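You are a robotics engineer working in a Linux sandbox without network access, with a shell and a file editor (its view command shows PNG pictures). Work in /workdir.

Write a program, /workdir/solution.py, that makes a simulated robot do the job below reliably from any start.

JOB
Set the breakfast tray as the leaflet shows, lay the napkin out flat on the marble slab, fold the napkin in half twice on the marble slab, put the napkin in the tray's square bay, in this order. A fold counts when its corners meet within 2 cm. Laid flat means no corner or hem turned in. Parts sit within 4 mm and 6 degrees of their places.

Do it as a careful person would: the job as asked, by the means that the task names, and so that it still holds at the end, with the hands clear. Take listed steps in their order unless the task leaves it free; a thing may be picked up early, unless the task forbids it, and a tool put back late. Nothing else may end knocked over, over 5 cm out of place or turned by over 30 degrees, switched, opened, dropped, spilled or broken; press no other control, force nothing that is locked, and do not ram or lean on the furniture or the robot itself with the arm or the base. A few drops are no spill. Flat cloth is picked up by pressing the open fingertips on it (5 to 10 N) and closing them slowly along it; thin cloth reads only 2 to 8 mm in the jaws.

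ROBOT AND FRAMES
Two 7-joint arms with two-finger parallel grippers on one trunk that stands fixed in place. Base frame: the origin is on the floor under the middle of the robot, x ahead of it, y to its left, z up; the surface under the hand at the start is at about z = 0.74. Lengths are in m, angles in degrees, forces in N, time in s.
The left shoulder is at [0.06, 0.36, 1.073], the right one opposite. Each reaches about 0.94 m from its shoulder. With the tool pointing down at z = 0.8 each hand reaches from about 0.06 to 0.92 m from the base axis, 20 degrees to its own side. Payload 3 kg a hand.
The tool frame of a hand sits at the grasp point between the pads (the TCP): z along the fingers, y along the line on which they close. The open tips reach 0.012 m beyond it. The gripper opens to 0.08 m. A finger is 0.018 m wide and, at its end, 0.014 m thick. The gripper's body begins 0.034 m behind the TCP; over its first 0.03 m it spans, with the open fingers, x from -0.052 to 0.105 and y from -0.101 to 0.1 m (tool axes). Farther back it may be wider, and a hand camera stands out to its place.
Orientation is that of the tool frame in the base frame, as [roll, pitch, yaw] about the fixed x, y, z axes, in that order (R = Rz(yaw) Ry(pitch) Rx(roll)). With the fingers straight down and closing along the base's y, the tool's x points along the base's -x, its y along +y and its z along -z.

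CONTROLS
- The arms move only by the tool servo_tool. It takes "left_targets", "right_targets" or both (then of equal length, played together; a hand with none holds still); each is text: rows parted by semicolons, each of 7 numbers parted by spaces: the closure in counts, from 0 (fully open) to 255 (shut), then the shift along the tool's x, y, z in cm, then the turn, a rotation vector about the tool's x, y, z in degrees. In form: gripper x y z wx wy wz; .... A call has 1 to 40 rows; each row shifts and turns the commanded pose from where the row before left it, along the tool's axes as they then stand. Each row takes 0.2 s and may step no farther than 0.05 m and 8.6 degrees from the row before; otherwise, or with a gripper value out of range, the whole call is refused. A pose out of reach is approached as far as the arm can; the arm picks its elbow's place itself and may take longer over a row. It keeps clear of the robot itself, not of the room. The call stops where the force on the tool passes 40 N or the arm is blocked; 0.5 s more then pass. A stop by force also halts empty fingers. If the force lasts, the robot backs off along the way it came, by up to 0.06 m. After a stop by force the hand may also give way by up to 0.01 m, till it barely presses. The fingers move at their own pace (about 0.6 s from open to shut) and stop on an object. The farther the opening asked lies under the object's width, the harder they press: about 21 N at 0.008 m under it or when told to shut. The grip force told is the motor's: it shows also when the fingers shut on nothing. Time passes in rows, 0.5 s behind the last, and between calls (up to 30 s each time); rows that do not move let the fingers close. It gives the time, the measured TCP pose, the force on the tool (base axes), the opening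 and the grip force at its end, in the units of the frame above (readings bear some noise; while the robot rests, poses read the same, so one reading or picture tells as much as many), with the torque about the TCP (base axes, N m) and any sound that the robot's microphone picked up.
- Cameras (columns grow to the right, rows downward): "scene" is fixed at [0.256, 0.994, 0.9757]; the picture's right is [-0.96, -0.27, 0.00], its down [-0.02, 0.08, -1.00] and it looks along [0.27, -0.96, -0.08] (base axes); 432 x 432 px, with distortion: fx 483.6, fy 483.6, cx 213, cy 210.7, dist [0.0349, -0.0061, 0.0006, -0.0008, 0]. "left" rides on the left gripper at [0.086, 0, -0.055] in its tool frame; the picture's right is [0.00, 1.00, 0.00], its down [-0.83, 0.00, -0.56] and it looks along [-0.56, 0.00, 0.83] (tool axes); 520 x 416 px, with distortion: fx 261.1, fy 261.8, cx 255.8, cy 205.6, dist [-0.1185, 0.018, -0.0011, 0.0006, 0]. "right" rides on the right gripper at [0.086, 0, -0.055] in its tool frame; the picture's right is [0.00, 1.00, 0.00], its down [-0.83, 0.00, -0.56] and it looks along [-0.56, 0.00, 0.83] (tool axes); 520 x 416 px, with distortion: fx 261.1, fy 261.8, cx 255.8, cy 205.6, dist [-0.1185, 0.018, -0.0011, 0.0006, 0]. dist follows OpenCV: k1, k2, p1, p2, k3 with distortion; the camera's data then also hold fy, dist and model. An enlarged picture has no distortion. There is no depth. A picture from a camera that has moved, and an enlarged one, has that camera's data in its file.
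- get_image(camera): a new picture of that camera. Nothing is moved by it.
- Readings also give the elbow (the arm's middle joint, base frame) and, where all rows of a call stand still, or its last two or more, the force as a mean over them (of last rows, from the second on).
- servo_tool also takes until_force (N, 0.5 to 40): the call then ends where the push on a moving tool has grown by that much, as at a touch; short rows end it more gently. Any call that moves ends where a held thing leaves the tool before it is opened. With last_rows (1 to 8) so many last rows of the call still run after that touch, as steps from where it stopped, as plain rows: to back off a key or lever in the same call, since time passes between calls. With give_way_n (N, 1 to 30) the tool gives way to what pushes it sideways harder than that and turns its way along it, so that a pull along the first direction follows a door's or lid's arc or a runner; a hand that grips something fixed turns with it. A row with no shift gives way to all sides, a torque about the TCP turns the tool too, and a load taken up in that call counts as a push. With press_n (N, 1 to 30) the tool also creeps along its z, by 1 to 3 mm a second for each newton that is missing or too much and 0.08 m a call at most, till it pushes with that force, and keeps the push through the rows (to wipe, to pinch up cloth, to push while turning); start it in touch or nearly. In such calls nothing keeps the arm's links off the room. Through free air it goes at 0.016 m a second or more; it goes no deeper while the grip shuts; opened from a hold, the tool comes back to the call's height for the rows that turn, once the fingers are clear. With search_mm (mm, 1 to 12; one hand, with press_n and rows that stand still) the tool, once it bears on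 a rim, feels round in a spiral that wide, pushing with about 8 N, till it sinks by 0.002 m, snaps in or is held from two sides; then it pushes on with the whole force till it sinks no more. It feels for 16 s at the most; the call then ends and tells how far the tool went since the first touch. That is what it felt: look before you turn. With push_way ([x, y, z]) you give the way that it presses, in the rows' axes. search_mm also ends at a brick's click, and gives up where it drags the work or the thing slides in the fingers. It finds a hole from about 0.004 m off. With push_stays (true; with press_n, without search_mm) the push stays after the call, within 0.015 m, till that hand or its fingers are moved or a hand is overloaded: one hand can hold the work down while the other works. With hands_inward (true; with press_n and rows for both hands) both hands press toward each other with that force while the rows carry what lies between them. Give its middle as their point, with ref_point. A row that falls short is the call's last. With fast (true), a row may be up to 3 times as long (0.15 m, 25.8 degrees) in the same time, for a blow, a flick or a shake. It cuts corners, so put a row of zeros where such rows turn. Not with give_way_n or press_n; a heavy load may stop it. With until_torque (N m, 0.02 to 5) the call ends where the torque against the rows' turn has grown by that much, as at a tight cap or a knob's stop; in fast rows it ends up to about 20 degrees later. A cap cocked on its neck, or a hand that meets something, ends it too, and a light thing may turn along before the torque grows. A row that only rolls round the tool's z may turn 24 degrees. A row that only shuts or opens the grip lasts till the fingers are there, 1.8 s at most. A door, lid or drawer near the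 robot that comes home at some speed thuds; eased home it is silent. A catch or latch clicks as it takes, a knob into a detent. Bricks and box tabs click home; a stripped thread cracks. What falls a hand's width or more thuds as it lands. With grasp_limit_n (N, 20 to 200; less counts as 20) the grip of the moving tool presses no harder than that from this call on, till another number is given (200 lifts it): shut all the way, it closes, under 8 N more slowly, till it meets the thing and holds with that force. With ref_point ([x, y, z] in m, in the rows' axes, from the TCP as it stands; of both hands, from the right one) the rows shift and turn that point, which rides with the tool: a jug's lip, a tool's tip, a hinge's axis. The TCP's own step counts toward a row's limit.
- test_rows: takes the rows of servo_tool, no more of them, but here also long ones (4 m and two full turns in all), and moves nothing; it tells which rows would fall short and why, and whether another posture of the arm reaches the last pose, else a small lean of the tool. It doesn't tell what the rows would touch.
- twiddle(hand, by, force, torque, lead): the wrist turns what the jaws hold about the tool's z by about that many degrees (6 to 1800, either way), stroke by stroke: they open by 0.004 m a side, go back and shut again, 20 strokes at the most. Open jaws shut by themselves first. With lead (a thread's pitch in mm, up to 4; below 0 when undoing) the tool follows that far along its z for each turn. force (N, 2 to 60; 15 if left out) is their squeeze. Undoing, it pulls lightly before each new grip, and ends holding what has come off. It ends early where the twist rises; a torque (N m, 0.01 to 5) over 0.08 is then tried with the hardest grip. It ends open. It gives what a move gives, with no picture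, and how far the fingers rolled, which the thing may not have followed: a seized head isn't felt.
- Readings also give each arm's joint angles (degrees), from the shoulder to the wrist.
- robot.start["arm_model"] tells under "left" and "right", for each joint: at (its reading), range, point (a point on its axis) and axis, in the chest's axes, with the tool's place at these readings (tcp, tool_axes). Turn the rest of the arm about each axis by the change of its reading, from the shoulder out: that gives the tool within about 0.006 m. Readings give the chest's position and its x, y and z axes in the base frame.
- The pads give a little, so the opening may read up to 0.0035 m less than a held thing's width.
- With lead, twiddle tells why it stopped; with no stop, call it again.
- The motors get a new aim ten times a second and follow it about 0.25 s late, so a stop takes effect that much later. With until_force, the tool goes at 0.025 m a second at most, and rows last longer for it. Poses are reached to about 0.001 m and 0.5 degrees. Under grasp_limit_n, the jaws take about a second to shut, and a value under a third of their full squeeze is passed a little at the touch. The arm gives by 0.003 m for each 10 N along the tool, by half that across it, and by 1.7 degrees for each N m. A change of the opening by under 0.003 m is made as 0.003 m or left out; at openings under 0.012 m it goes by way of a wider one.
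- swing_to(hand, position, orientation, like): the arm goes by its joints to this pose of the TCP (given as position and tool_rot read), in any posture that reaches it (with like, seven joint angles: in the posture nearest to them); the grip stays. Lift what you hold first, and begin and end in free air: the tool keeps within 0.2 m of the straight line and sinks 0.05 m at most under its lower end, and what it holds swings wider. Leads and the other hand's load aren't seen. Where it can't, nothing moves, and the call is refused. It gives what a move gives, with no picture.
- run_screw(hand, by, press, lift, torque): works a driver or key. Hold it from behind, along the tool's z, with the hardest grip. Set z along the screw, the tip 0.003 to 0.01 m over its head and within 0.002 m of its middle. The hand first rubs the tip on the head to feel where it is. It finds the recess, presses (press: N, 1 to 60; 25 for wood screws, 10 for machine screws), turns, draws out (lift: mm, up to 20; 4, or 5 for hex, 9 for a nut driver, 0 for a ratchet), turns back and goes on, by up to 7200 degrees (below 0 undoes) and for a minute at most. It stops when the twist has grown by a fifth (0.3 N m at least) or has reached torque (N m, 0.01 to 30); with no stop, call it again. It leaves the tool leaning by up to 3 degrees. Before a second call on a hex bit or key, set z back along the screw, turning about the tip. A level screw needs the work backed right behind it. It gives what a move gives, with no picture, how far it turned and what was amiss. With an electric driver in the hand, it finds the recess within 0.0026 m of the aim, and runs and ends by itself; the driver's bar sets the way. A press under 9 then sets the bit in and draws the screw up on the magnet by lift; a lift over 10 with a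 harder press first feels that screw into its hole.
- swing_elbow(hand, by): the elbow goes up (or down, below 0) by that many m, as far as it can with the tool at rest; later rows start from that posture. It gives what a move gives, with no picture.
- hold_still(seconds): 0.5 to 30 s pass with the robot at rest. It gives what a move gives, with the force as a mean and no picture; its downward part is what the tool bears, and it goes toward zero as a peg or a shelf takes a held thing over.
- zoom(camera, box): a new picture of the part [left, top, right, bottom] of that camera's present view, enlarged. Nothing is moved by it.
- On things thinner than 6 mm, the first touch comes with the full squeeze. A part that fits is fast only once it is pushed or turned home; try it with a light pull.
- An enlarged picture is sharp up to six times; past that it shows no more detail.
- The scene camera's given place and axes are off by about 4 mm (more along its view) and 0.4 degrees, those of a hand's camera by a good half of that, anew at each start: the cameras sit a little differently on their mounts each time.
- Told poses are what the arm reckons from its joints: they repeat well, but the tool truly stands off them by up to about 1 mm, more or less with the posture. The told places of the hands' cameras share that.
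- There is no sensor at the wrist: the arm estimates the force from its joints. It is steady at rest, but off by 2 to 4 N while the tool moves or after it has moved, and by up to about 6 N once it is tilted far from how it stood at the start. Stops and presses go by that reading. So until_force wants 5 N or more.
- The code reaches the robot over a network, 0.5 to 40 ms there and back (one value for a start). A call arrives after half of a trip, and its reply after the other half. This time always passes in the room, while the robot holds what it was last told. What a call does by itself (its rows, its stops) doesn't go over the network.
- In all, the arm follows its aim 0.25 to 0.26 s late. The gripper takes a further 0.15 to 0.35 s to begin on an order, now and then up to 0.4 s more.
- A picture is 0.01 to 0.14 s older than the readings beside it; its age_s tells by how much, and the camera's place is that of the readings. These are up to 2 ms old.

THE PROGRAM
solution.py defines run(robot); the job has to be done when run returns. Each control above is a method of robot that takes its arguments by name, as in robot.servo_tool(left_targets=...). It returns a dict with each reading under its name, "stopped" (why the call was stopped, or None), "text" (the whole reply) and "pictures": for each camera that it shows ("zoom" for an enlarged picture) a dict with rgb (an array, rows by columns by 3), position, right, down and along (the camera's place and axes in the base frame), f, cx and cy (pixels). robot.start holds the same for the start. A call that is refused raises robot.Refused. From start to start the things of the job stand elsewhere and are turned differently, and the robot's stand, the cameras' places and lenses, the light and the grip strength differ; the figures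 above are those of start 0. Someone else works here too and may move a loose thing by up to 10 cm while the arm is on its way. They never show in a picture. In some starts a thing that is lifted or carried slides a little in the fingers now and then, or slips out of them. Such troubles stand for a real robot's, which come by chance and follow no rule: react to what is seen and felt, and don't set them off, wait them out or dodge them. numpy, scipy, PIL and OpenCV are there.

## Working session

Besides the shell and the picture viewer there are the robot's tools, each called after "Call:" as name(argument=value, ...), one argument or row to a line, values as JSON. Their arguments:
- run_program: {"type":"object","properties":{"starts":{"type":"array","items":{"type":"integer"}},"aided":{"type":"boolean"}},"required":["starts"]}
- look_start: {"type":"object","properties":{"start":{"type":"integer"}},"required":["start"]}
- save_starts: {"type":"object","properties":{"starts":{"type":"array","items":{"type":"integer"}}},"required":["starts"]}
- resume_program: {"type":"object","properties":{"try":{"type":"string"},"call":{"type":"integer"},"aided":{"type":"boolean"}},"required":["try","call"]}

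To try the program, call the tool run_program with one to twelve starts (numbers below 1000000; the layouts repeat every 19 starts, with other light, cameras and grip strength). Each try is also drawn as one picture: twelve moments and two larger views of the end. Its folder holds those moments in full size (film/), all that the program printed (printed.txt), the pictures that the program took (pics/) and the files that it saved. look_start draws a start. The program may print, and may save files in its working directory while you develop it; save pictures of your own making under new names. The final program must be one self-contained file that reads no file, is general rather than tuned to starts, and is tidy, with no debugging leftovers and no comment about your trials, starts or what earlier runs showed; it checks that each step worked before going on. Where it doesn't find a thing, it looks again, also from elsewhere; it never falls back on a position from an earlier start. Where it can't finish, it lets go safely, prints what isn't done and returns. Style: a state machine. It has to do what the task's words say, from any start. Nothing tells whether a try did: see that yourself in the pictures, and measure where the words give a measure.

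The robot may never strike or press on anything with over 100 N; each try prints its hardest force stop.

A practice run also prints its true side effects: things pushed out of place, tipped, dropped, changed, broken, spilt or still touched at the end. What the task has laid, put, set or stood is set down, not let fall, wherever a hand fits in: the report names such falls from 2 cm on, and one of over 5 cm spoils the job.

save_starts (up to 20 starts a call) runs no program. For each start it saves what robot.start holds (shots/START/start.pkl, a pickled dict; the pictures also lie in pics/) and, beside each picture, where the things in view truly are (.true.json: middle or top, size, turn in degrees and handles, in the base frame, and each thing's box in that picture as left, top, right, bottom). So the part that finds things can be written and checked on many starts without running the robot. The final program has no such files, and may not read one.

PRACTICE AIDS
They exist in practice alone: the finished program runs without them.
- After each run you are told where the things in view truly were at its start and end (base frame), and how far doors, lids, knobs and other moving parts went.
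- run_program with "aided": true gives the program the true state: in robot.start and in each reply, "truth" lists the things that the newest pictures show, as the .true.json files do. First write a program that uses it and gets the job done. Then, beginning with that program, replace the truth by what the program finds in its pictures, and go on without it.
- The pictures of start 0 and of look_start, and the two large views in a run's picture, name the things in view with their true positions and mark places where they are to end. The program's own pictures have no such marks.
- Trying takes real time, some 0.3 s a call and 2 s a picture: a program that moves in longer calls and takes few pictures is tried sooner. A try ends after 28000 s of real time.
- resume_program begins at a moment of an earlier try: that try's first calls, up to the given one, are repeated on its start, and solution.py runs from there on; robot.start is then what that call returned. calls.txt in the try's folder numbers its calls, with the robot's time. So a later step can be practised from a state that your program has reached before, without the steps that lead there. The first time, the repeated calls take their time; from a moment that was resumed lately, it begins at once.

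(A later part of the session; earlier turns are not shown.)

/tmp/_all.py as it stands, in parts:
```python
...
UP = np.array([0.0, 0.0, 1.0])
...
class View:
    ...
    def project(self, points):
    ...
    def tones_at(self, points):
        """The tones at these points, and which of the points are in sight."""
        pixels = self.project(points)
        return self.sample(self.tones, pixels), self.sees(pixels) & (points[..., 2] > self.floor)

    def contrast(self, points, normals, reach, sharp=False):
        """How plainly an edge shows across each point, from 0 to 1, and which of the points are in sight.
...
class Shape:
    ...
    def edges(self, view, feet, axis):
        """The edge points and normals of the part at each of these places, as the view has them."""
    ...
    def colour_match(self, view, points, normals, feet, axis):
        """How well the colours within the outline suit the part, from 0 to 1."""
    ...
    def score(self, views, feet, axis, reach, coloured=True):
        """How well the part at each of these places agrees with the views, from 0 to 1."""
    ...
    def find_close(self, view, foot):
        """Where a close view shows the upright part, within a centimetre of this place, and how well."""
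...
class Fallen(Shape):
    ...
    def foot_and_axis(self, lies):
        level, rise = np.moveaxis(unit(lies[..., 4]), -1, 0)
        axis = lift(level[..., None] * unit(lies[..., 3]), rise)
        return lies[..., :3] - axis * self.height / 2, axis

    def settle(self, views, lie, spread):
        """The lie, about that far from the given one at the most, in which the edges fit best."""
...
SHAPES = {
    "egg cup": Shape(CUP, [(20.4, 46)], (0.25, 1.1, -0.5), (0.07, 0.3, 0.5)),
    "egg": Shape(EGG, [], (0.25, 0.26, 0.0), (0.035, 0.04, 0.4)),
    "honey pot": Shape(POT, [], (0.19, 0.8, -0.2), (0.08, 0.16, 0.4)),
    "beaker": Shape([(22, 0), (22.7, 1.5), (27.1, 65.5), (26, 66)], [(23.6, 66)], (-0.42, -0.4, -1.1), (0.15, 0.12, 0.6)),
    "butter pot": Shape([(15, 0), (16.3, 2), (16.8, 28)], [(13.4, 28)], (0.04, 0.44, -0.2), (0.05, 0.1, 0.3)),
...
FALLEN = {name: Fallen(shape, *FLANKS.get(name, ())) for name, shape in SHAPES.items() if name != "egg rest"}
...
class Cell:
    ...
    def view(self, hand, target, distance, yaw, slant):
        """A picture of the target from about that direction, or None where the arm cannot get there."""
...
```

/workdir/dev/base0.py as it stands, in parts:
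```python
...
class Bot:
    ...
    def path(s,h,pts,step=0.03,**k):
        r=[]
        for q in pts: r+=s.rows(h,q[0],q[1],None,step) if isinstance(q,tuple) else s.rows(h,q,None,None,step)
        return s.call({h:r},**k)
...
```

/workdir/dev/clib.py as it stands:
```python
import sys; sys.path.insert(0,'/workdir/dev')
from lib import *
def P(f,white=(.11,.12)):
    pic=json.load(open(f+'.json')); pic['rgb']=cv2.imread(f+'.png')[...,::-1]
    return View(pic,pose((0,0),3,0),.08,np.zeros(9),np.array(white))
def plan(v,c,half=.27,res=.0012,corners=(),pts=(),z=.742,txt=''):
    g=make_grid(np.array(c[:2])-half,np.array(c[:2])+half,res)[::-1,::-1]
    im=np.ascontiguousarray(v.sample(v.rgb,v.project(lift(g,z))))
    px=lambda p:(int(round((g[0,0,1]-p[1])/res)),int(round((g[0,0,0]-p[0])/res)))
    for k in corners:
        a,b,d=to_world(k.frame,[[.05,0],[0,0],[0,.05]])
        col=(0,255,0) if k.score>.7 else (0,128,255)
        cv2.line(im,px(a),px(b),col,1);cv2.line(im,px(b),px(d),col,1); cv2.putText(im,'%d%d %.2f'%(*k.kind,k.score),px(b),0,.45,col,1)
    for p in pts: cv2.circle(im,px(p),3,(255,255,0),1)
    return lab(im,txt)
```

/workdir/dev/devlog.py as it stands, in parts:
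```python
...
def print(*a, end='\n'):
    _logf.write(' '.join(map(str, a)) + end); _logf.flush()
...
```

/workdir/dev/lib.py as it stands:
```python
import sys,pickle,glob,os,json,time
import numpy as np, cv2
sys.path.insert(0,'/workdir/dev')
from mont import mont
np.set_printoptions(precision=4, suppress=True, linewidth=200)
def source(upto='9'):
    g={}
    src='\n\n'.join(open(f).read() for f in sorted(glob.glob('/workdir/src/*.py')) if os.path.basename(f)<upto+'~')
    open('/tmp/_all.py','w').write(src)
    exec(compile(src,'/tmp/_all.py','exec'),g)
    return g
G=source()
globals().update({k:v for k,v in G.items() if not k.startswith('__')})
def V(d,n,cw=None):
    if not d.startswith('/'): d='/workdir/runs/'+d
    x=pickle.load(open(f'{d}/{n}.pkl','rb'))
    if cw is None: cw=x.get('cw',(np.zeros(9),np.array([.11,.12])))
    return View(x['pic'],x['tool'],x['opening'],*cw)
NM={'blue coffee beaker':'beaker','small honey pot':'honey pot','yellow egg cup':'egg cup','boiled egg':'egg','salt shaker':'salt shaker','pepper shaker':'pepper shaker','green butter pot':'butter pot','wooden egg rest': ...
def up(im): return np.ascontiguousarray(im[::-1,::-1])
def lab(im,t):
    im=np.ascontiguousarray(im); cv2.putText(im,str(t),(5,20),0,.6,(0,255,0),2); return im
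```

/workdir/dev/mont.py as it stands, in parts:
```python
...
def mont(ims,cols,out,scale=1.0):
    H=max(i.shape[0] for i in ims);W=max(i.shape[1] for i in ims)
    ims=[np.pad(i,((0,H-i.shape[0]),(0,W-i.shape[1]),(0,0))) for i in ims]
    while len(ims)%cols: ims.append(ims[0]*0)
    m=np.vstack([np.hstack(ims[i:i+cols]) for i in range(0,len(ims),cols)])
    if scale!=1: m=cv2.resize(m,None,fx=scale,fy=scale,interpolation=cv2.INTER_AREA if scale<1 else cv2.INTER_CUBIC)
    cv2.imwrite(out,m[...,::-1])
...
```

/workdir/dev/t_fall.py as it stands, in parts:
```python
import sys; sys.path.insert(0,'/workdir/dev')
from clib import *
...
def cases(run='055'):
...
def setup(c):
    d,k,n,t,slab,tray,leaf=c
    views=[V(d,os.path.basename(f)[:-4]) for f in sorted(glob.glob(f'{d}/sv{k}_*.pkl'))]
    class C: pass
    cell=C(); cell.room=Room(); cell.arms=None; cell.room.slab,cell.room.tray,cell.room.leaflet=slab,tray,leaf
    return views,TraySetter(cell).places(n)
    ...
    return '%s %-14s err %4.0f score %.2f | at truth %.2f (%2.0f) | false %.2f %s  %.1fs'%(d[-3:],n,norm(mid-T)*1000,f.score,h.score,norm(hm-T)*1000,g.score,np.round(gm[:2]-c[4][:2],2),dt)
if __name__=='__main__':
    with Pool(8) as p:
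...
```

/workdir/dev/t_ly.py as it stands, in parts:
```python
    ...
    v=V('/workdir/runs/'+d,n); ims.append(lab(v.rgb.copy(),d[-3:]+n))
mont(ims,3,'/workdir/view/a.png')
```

```bash
cd /workdir && grep -E "survey" runs/055_start201/log.txt | head -26; grep -h "survey pepper" runs/055_start196/log.txt | head; echo; for s in runs/054_start* runs/055_start*; do echo -n "$(basename $s) "; grep -h "survey" $s/log.txt | head -8 | awk '{printf "%s:%s ", $2, $NF}'; echo; done
```

```text
  survey butter pot [0.3726 0.2057 0.74  ] 0.48
  survey egg cup [0.5445 0.1331 0.74  ] 0.4
  survey beaker [0.6587 0.1939 0.74  ] 0.4
  survey honey pot [0.7934 0.2358 0.74  ] 0.38
  survey egg rest [0.5106 0.2705 0.74  ] 0.36
  survey salt shaker [0.3446 0.2899 0.74  ] 0.33
  survey egg [0.4544 0.1404 0.74  ] 0.23
  survey pepper shaker [0.9142 0.1851 0.74  ] 0.05
  survey butter pot [0.3726 0.2057 0.74  ] 0.43
  survey egg rest [0.511 0.27  0.74 ] 0.37
  survey honey pot [0.7936 0.2359 0.74  ] 0.37
  survey beaker [0.6593 0.1946 0.74  ] 0.34
  survey egg cup [0.5451 0.1329 0.74  ] 0.33
  survey salt shaker [0.3443 0.2888 0.74  ] 0.28
  survey egg [0.4547 0.1397 0.74  ] 0.27
  survey pepper shaker [0.438  0.2405 0.74  ] 0.16
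  survey butter pot [0.3722 0.2053 0.74  ] 0.37
  survey honey pot [0.7934 0.2359 0.74  ] 0.34
  survey beaker [0.6593 0.1946 0.74  ] 0.34
  survey egg cup [0.5449 0.1329 0.74  ] 0.33
  survey egg rest [0.5108 0.27   0.74  ] 0.32
  survey salt shaker [0.3443 0.2887 0.74  ] 0.26
  survey egg [0.454  0.1395 0.74  ] 0.22
  survey pepper shaker [0.437  0.2398 0.74  ] 0.11
  survey egg cup [0.6115 0.1127 0.74  ] 0.57
  survey butter pot [0.373  0.2066 0.74  ] 0.44
  survey pepper shaker [0.4881 0.3147 0.74  ] 0.22
  survey pepper shaker [ 0.5614 -0.0006  0.74  ] 0.18
  survey pepper shaker [0.5595 0.0022 0.74  ] 0.09
  survey pepper shaker [ 0.5534 -0.0357  0.74  ] 0.04
  survey pepper shaker [0.5607 0.0007 0.74  ] 0.21
  survey pepper shaker [ 0.5611 -0.0001  0.74  ] 0.2
  survey pepper shaker [0.5607 0.0007 0.74  ] 0.2
  survey pepper shaker [0.5609 0.0001 0.74  ] 0.2
  survey pepper shaker [0.5598 0.0007 0.74  ] 0.11
  survey pepper shaker [0.4756 0.4687 0.74  ] 0.05

054_start190 beaker:0.53 egg:0.51 pepper:0.51 butter:0.47 honey:0.45 salt:0.4 egg:0.4 egg:0.39 
054_start191 honey:0.49 egg:0.47 beaker:0.46 butter:0.46 pepper:0.4 egg:0.4 salt:0.27 egg:0.18 
054_start192 egg:0.56 pepper:0.53 honey:0.52 beaker:0.51 salt:0.46 egg:0.42 butter:0.41 egg:0.38 
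054_start193 egg:0.59 honey:0.52 pepper:0.46 beaker:0.45 butter:0.4 egg:0.37 salt:0.35 egg:0.32 
054_start194 egg:0.57 honey:0.52 pepper:0.46 butter:0.44 egg:0.42 beaker:0.4 salt:0.36 egg:0.29 
054_start199 egg:0.6 honey:0.55 pepper:0.49 beaker:0.47 butter:0.45 salt:0.43 egg:0.35 egg:0.29 
054_start200 egg:0.56 beaker:0.54 pepper:0.54 butter:0.49 honey:0.48 salt:0.43 egg:0.36 egg:0.17 
054_start202 egg:0.55 beaker:0.5 honey:0.5 butter:0.5 egg:0.43 salt:0.38 egg:0.26 pepper:0.18 
054_start203 honey:0.54 egg:0.51 beaker:0.49 butter:0.48 salt:0.48 egg:0.41 pepper:0.38 egg:0.27 
054_start205 beaker:0.51 egg:0.51 honey:0.45 butter:0.45 egg:0.41 pepper:0.4 salt:0.38 egg:0.29 
054_start207 egg:0.55 honey:0.53 beaker:0.51 pepper:0.48 salt:0.47 butter:0.44 egg:0.42 egg:0.35 
054_start208 honey:0.56 egg:0.55 butter:0.49 beaker:0.48 egg:0.43 egg:0.43 pepper:0.41 salt:0.36 
055_start190 beaker:0.52 egg:0.52 pepper:0.5 butter:0.48 honey:0.44 egg:0.4 egg:0.4 salt:0.39 
055_start191 honey:0.5 egg:0.48 beaker:0.46 butter:0.46 pepper:0.4 egg:0.39 salt:0.27 egg:0.19 
055_start192 egg:0.57 honey:0.52 pepper:0.52 beaker:0.5 salt:0.45 butter:0.42 egg:0.42 egg:0.37 
055_start193 egg:0.58 honey:0.51 beaker:0.47 pepper:0.45 butter:0.4 salt:0.4 egg:0.35 egg:0.32 
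055_start194 egg:0.57 honey:0.52 pepper:0.43 egg:0.43 beaker:0.42 butter:0.4 salt:0.35 egg:0.31 
055_start195 egg:0.5 honey:0.49 beaker:0.46 butter:0.4 pepper:0.39 salt:0.39 egg:0.36 egg:0.33 
055_start196 egg:0.51 beaker:0.49 butter:0.48 egg:0.44 honey:0.42 salt:0.36 egg:0.35 pepper:0.22 
055_start197 egg:0.54 honey:0.54 beaker:0.47 butter:0.47 pepper:0.41 egg:0.35 salt:0.32 egg:0.29 
055_start198 egg:0.56 honey:0.53 pepper:0.51 beaker:0.51 egg:0.37 butter:0.37 salt:0.35 egg:0.33 
055_start199 egg:0.61 honey:0.55 pepper:0.51 beaker:0.47 salt:0.43 butter:0.43 egg:0.35 egg:0.3 
055_start200 egg:0.57 pepper:0.53 beaker:0.52 butter:0.52 honey:0.46 salt:0.43 egg:0.33 egg:0.19 
055_start201 butter:0.48 egg:0.4 beaker:0.4 honey:0.38 egg:0.36 salt:0.33 egg:0.23 pepper:0.05 
```

```bash
cd /workdir && cat > dev/t_pep.py <<'EOF'
import sys; sys.path.insert(0,'/workdir/dev')
from t_fall import *
def tone(sh,view,foot,axis):
    feet=foot[None]; points,normals=sh.edges(view,feet,axis)
    core = (feet + axis * sh.height * sh.CORE)[:, None]
    inside, seen = view.tones_at(core + (points[:, :48:4] - core) * np.tile([0.3, 0.6, 0.85], 4)[:, None])
    around = view.tones_at(points[:, :48:4] + 0.006 * normals[:, :48:4])[0]
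    t = np.sum(inside * seen[..., None], 1) / np.maximum(seen.sum(1), 1)[:, None]
    t[:, 2] -= np.median(around[..., 2], 1)
    c,s=view.contrast(points,normals,.002,True); c2,_=view.contrast(points,normals,.002,False)
    return t[0],seen.mean(),(c*s)[0,:48].mean(),(c2*s)[0,:48].mean(),sh.colour_match(view,points,normals,feet,axis)[0]
if __name__=='__main__':
  ims=[]
  for f in sorted(glob.glob('/workdir/runs/055_start201/sv100_*.pkl')):
    v=V(os.path.dirname(f),os.path.basename(f)[:-4]); foot=np.array([.437,.24,.74])
    r=tone(SHAPES['pepper shaker'],v,foot,UP)
    if r[1]>.5:
        print(f[-12:],r[0],np.round(r[1:],2)); p=v.project(foot+UP*.03).astype(int)
        ims.append(cv2.resize(cv2.getRectSubPix(v.rgb,(90,90),tuple(map(float,p))),None,fx=3,fy=3))
  for c in cases():
    d,k,n,t=c[:4]
    if (d[-3:],n) in [('198','egg'),('196','egg'),('196','pepper shaker'),('191','butter pot'),('191','honey pot'),('199','salt shaker')]:
        views,places=setup(c); T=np.array(t['centre']); sh=FALLEN[n]
        best=max([sh.settle(views,np.array([*T,h,0]),.002) for h in range(0,360,60)],key=lambda l:sh.score(views,sh.foot_and_axis(l)[0][None],sh.foot_and_axis(l)[1],.002,False)[0])
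        for v in views:
            r=tone(sh,v,*sh.foot_and_axis(best))
            if r[1]>.5:
                print(d[-3:],n,r[0],np.round(r[1:],2)); p=v.project(T).astype(int)
                if d[-3:]=='198': ims.append(cv2.resize(cv2.getRectSubPix(v.rgb,(90,90),tuple(map(float,p))),None,fx=3,fy=3))
  mont(ims,6,'/workdir/view/a.png')
EOF
python3 dev/t_pep.py
```

```text
/sv100_0.pkl [ 0.131   0.1014 -0.7604] [1.   0.39 0.66 0.32]
/sv100_2.pkl [ 0.1408  0.0982 -0.8952] [1.   0.51 0.74 0.26]
/sv100_4.pkl [ 0.1584  0.1317 -0.7048] [1.   0.4  0.68 0.15]
/sv100_5.pkl [ 0.1329  0.1086 -0.6095] [1.   0.35 0.67 0.29]
/sv100_6.pkl [ 0.0786  0.057  -0.7754] [1.   0.38 0.7  0.85]
/sv100_7.pkl [ 0.0901  0.0731 -0.685 ] [1.   0.01 0.57 0.73]
/sv100_9.pkl [ 0.1264  0.1327 -0.4116] [ 0.67 -0.01  0.21  0.22]
191 honey pot [ 0.1574  0.4148 -0.3383] [1.   0.45 0.82 0.99]
191 honey pot [ 0.2251  0.5558 -0.1482] [1.   0.62 0.83 1.  ]
191 honey pot [ 0.2555  0.6877 -0.6827] [1.   0.49 0.84 0.68]
191 honey pot [ 0.2131  0.4837 -0.3258] [1.   0.64 0.8  0.99]
191 honey pot [ 0.2741  0.5645 -0.2912] [1.   0.48 0.79 0.96]
191 honey pot [ 0.2615  0.4328 -0.2124] [0.83 0.17 0.46 0.99]
191 butter pot [-0.1361  0.4119 -0.2402] [1.   0.33 0.85 0.74]
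191 butter pot [-0.1662  0.3319 -0.006 ] [1.   0.33 0.83 0.56]
191 butter pot [-0.2831  0.312  -0.3143] [1.   0.38 0.84 0.91]
191 butter pot [-0.273   0.2708 -0.4932] [0.92 0.26 0.57 0.98]
191 butter pot [-0.1655  0.2227 -0.2115] [1.   0.37 0.82 0.77]
196 pepper shaker [ 0.1123 -0.0109 -0.6271] [1.   0.24 0.76 0.9 ]
196 pepper shaker [ 0.096   0.0068 -0.1454] [1.   0.19 0.72 0.76]
196 pepper shaker [ 0.0146 -0.0693 -0.1466] [1.   0.12 0.75 0.79]
196 pepper shaker [ 0.0944 -0.0334 -0.5136] [0.92 0.1  0.6  0.93]
196 pepper shaker [ 0.0625 -0.0181 -0.5481] [1.   0.13 0.7  0.99]
196 egg [ 0.2431  0.2443 -0.0179] [1.   0.41 0.7  1.  ]
196 egg [0.2941 0.2841 0.1866] [1.   0.32 0.68 0.93]
196 egg [ 0.3325  0.3435 -0.3588] [1.   0.5  0.79 0.37]
196 egg [ 0.2513  0.2808 -0.2628] [1.   0.34 0.79 0.99]
196 egg [ 0.2362  0.2578 -0.0397] [1.   0.29 0.73 1.  ]
196 egg [ 0.2338  0.2542 -0.0221] [1.   0.15 0.58 1.  ]
196 egg [ 0.2517  0.2414 -0.1381] [ 0.92 -0.03  0.32  1.  ]
198 egg [ 0.1995  0.1443 -0.0275] [1.   0.04 0.56 0.38]
198 egg [ 0.3328  0.0967 -0.1145] [1.   0.16 0.67 0.12]
198 egg [0.2105 0.1925 0.0902] [1.   0.26 0.7  0.79]
198 egg [0.2177 0.2012 0.2279] [1.   0.12 0.7  0.86]
198 egg [0.2694 0.2021 0.0869] [1.   0.09 0.7  0.92]
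199 salt shaker [0.0151 0.0001 0.1929] [1.   0.19 0.63 1.  ]
199 salt shaker [0.0086 0.0062 0.3675] [1.   0.12 0.68 1.  ]
199 salt shaker [0.0206 0.0165 0.5346] [1.   0.35 0.77 0.99]
199 salt shaker [0.0249 0.0228 0.5908] [1.   0.3  0.79 0.99]
```

View /workdir/view/a.png

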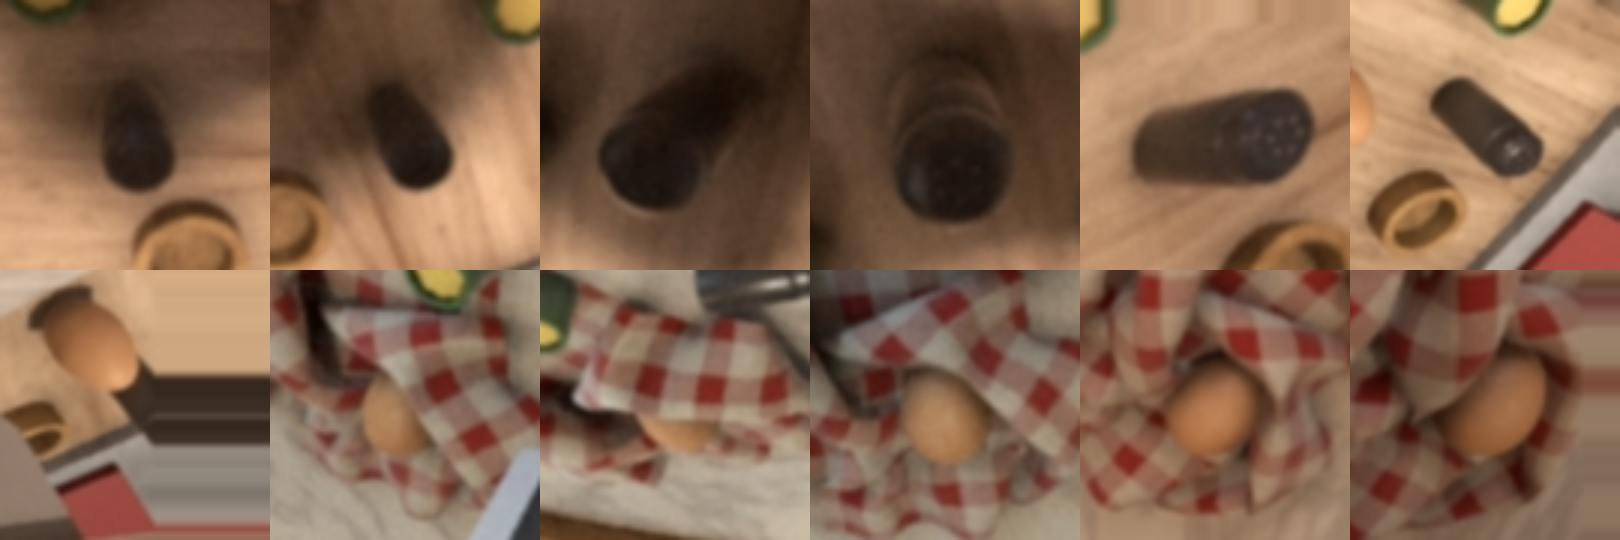

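```bash
cd /workdir && cat > dev/t_ly.py <<'EOF'
import sys; sys.path.insert(0,'/workdir/dev')
from clib import *
ims=[]
for s,n in [(191,'honey pot'),(191,'butter pot'),(190,'pepper shaker'),(192,'salt shaker')]:
    fs=sorted(glob.glob(f'/workdir/runs/055_start{s}/ly*_{n}_*.pkl'))[-4:]
    for f in fs:
        v=V(os.path.dirname(f),os.path.basename(f)[:-4]); ims.append(cv2.resize(v.rgb[150:260,195:325],None,fx=2.6,fy=2.6))
mont(ims,4,'/workdir/view/a.png')
EOF
python3 dev/t_ly.py
```

```text
(no output)
```

View /workdir/view/a.png

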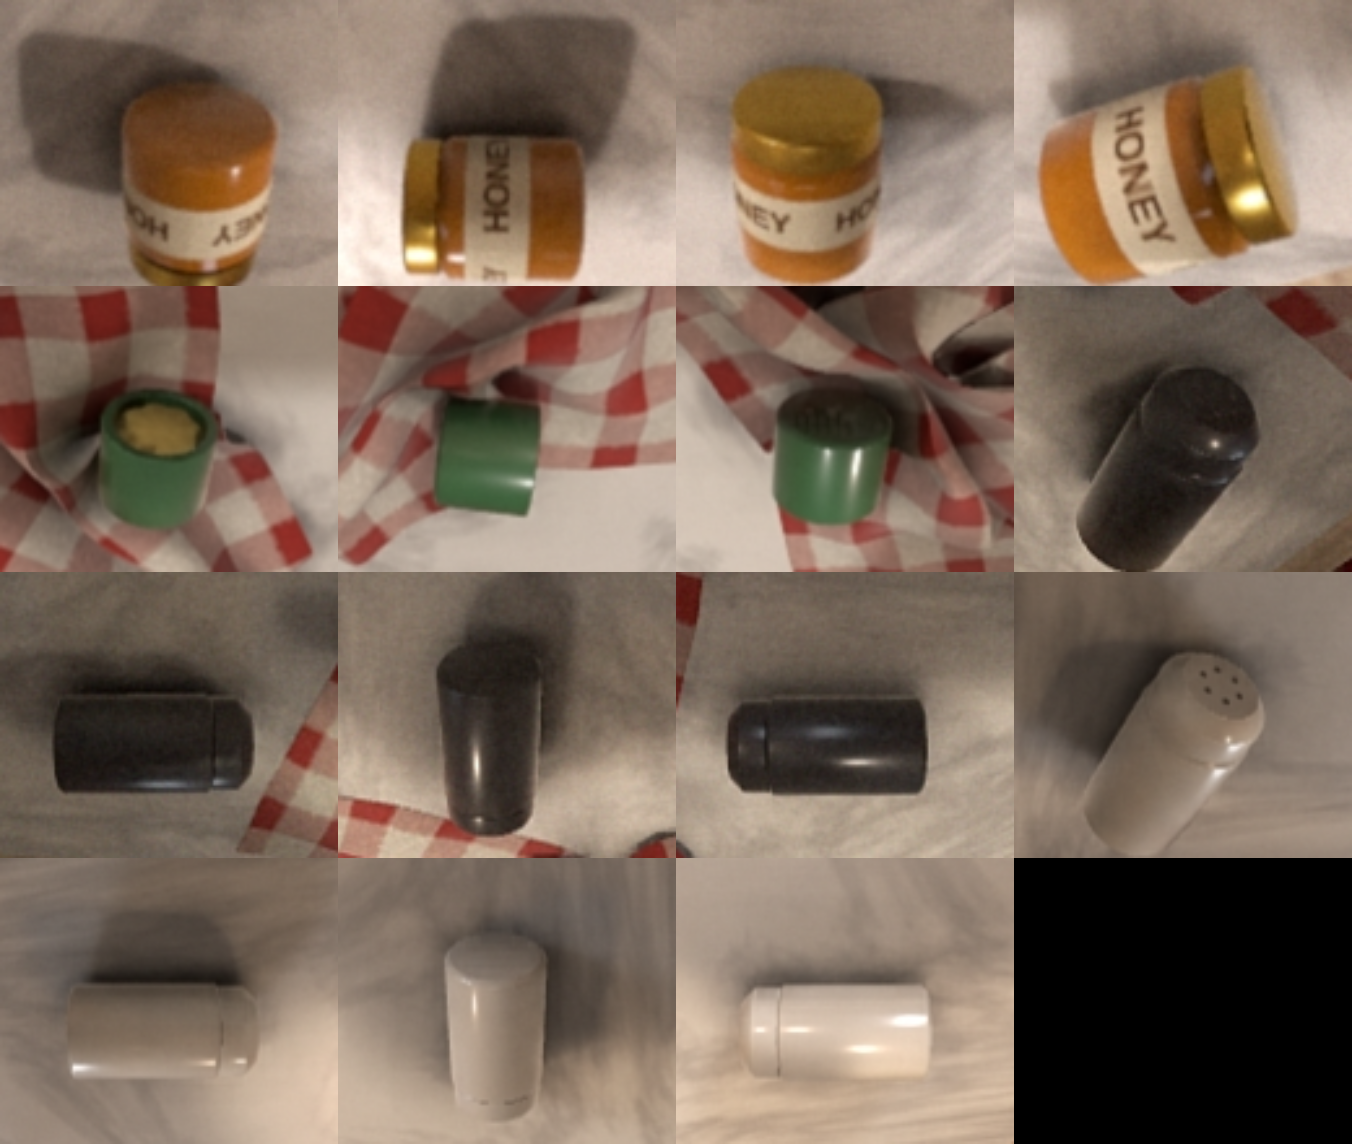

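```bash
cd /workdir && python3 - <<'EOF'
import sys; sys.path.insert(0,'dev')
from t_fall import *
for c in cases():
    d,k,n,t=c[:4]; L=open(d+'/log.txt').read().split('\n'); i=[j for j,l in enumerate(L) if l.startswith('ORDER')][0]; j=[j for j,l in enumerate(L) if l.startswith('  fallen '+k)][0]
    print(d[-3:],n,t['centre'],[l.split('[')[1].replace(' 0.74  ]',':').replace('  ',' ') for l in L[i:j] if l.startswith('  survey '+n+' [')])
EOF
```

```text
190 pepper shaker [0.36, 0.067, 0.755] ['0.3573 0.0867: 0.09', '0.3591 0.0819: 0.1', '0.3554 0.0812: 0.13']
190 egg [0.502, 0.049, 0.76] ['0.4991 0.0542: 0.23', '0.4987 0.0542: 0.17', '0.4984 0.0539: 0.14']
190 beaker [0.475, 0.212, 0.765] ['0.4613 0.2241: 0.05', '0.4714 0.2265: 0.07', '0.4714 0.2265: 0.06']
191 honey pot [0.462, 0.121, 0.762] ['0.4613 0.1142: 0.1', '0.4632 0.1248: 0.12', '0.4634 0.1248: 0.09']
191 butter pot [0.53, -0.042, 0.758] [' 0.5081 -0.0308 : 0.05', '0.4645 0.1323: 0.02', '0.4722 0.1296: 0.04']
192 salt shaker [0.47, 0.069, 0.755] ['0.4608 0.0817: 0.05', '0.3745 0.4201: 0.09', '0.4588 0.0792: 0.05']
193 honey pot [0.595, 0.174, 0.762] ['0.5977 0.178 : 0.04', ' 0.5202 -0.0374 : 0.1', '0.5964 0.1968: 0.08']
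195 egg [0.61, 0.11, 0.76] ['0.6093 0.1144: 0.2', '0.6091 0.1144: 0.16', '0.6095 0.1145: 0.14']
195 beaker [0.517, 0.1, 0.765] ['0.5007 0.1079: 0.07', '0.5159 0.1022: 0.05', '0.5136 0.0885: 0.07']
196 pepper shaker [0.568, -0.016, 0.755] [' 0.5614 -0.0006 : 0.18', '0.5595 0.0022: 0.09', ' 0.5534 -0.0357 : 0.04']
196 egg [0.533, 0.251, 0.76] ['0.536 0.2491: 0.12', ' 0.463 -0.2401 : 0.09', ' 0.4707 -0.4303 0.747 ] 0.07']
197 pepper shaker [0.623, 0.089, 0.755] ['0.6129 0.0985: 0.13', '0.6126 0.0986: 0.11', '0.6123 0.0987: 0.11']
197 egg [0.492, 0.032, 0.76] ['0.4864 0.0371: 0.2', '0.4879 0.0357: 0.12', ' 0.4325 -0.4887 0.747 ] 0.06']
197 beaker [0.451, 0.183, 0.765] ['0.4326 0.1936: 0.04', '0.4484 0.1984: 0.05', '0.4499 0.1685: 0.04']
198 pepper shaker [0.668, 0.138, 0.755] ['0.6549 0.1317: 0.13', '0.6779 0.1457: 0.07', '0.6553 0.1287: 0.13']
198 egg [0.656, 0.01, 0.761] ['0.6092 0.3707 0.745 ] 0.07', ' 0.4642 -0.2398 : 0.11', ' 0.4836 -0.442  0.747 ] 0.06']
199 egg [0.405, 0.076, 0.76] ['0.404 0.0773: 0.14', '0.407 0.0736: 0.17', '0.4067 0.0732: 0.12']
199 beaker [0.491, 0.026, 0.765] ['0.4833 0.0434: 0.11', '0.483 0.0435: 0.08', '0.498 0.0418: 0.05']
199 salt shaker [0.438, -0.171, 0.755] [' 0.8649 -0.0606 : 0.18', ' 0.3053 -0.095 : 0.01', ' 0.2996 -0.0922 : 0.13']
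200 honey pot [0.466, 0.115, 0.762] ['0.5739 0.4164: 0.03', '0.4621 0.1193: 0.05', '0.4763 0.0979: 0.06']
201 beaker [0.474, -0.035, 0.765] [' 0.4753 -0.0225 : 0.11', ' 0.4753 -0.023 : 0.06', ' 0.4636 -0.047 : 0.04']
```

```bash
cd /workdir && grep -h "  hover egg \[" runs/04[0-9]_*/log.txt runs/055*/log.txt | awk '{print $NF}' | sort -n | tr '\n' ' '; echo;  grep -h "  down egg \[" runs/04[0-9]_*/log.txt runs/055*/log.txt | awk '{print $NF}' | sort -n | tr '\n' ' '; echo; grep -h "  confirm egg \[" runs/04[0-9]_*/log.txt runs/055*/log.txt | awk '{print $NF}' | sort -n | tr '\n' ' '; echo; python3 - <<'EOF'
import sys; sys.path.insert(0,'dev')
from t_fall import *
for s,k,T in [(190,None,(.502,.049)),(195,None,(.611,.11)),(197,None,(.492,.032)),(196,None,(.533,.251)),(199,None,(.405,.076))]:
    fs=sorted(glob.glob(f'/workdir/runs/055_start{s}/ly*_egg_*.pkl'))[:4]
    print(s,[round(float(SHAPES['egg'].find_close(V(os.path.dirname(f),os.path.basename(f)[:-4]),np.array([*T,.74]))[1]),2) for f in fs])
EOF
```

```text
0.31 0.7 0.71 0.71 0.72 0.72 0.73 0.73 0.74 0.74 0.74 0.75 0.75 0.75 0.75 0.75 0.76 0.77 0.77 0.79 0.81 0.81 0.81 0.82 0.82 
0.74 0.74 0.76 0.76 0.77 0.78 0.8 0.8 0.8 0.8 0.81 0.81 0.81 0.81 0.81 0.81 0.82 0.82 0.82 0.83 0.83 0.84 0.84 0.84 
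0.44 0.54 0.55 0.7 0.71 0.71 0.71 0.71 0.71 0.71 0.71 0.71 0.71 0.71 0.71 0.72 0.72 0.72 0.72 0.72 0.72 0.72 0.73 0.73 0.73 0.73 0.73 0.73 0.73 0.74 0.74 0.74 0.74 0.75 0.75 0.75 0.76 0.76 0.76 0.76 0.76 0.76 0.76 0.77 0.78 0.79 
190 [0.69, 0.61, 0.72, 0.55]
195 [0.58, 0.73, 0.59, 0.37]
197 [0.75, 0.57, 0.7, 0.56]
196 [0.61, 0.64, 0.7, 0.55]
199 [0.73, 0.58, 0.76, 0.55]
```

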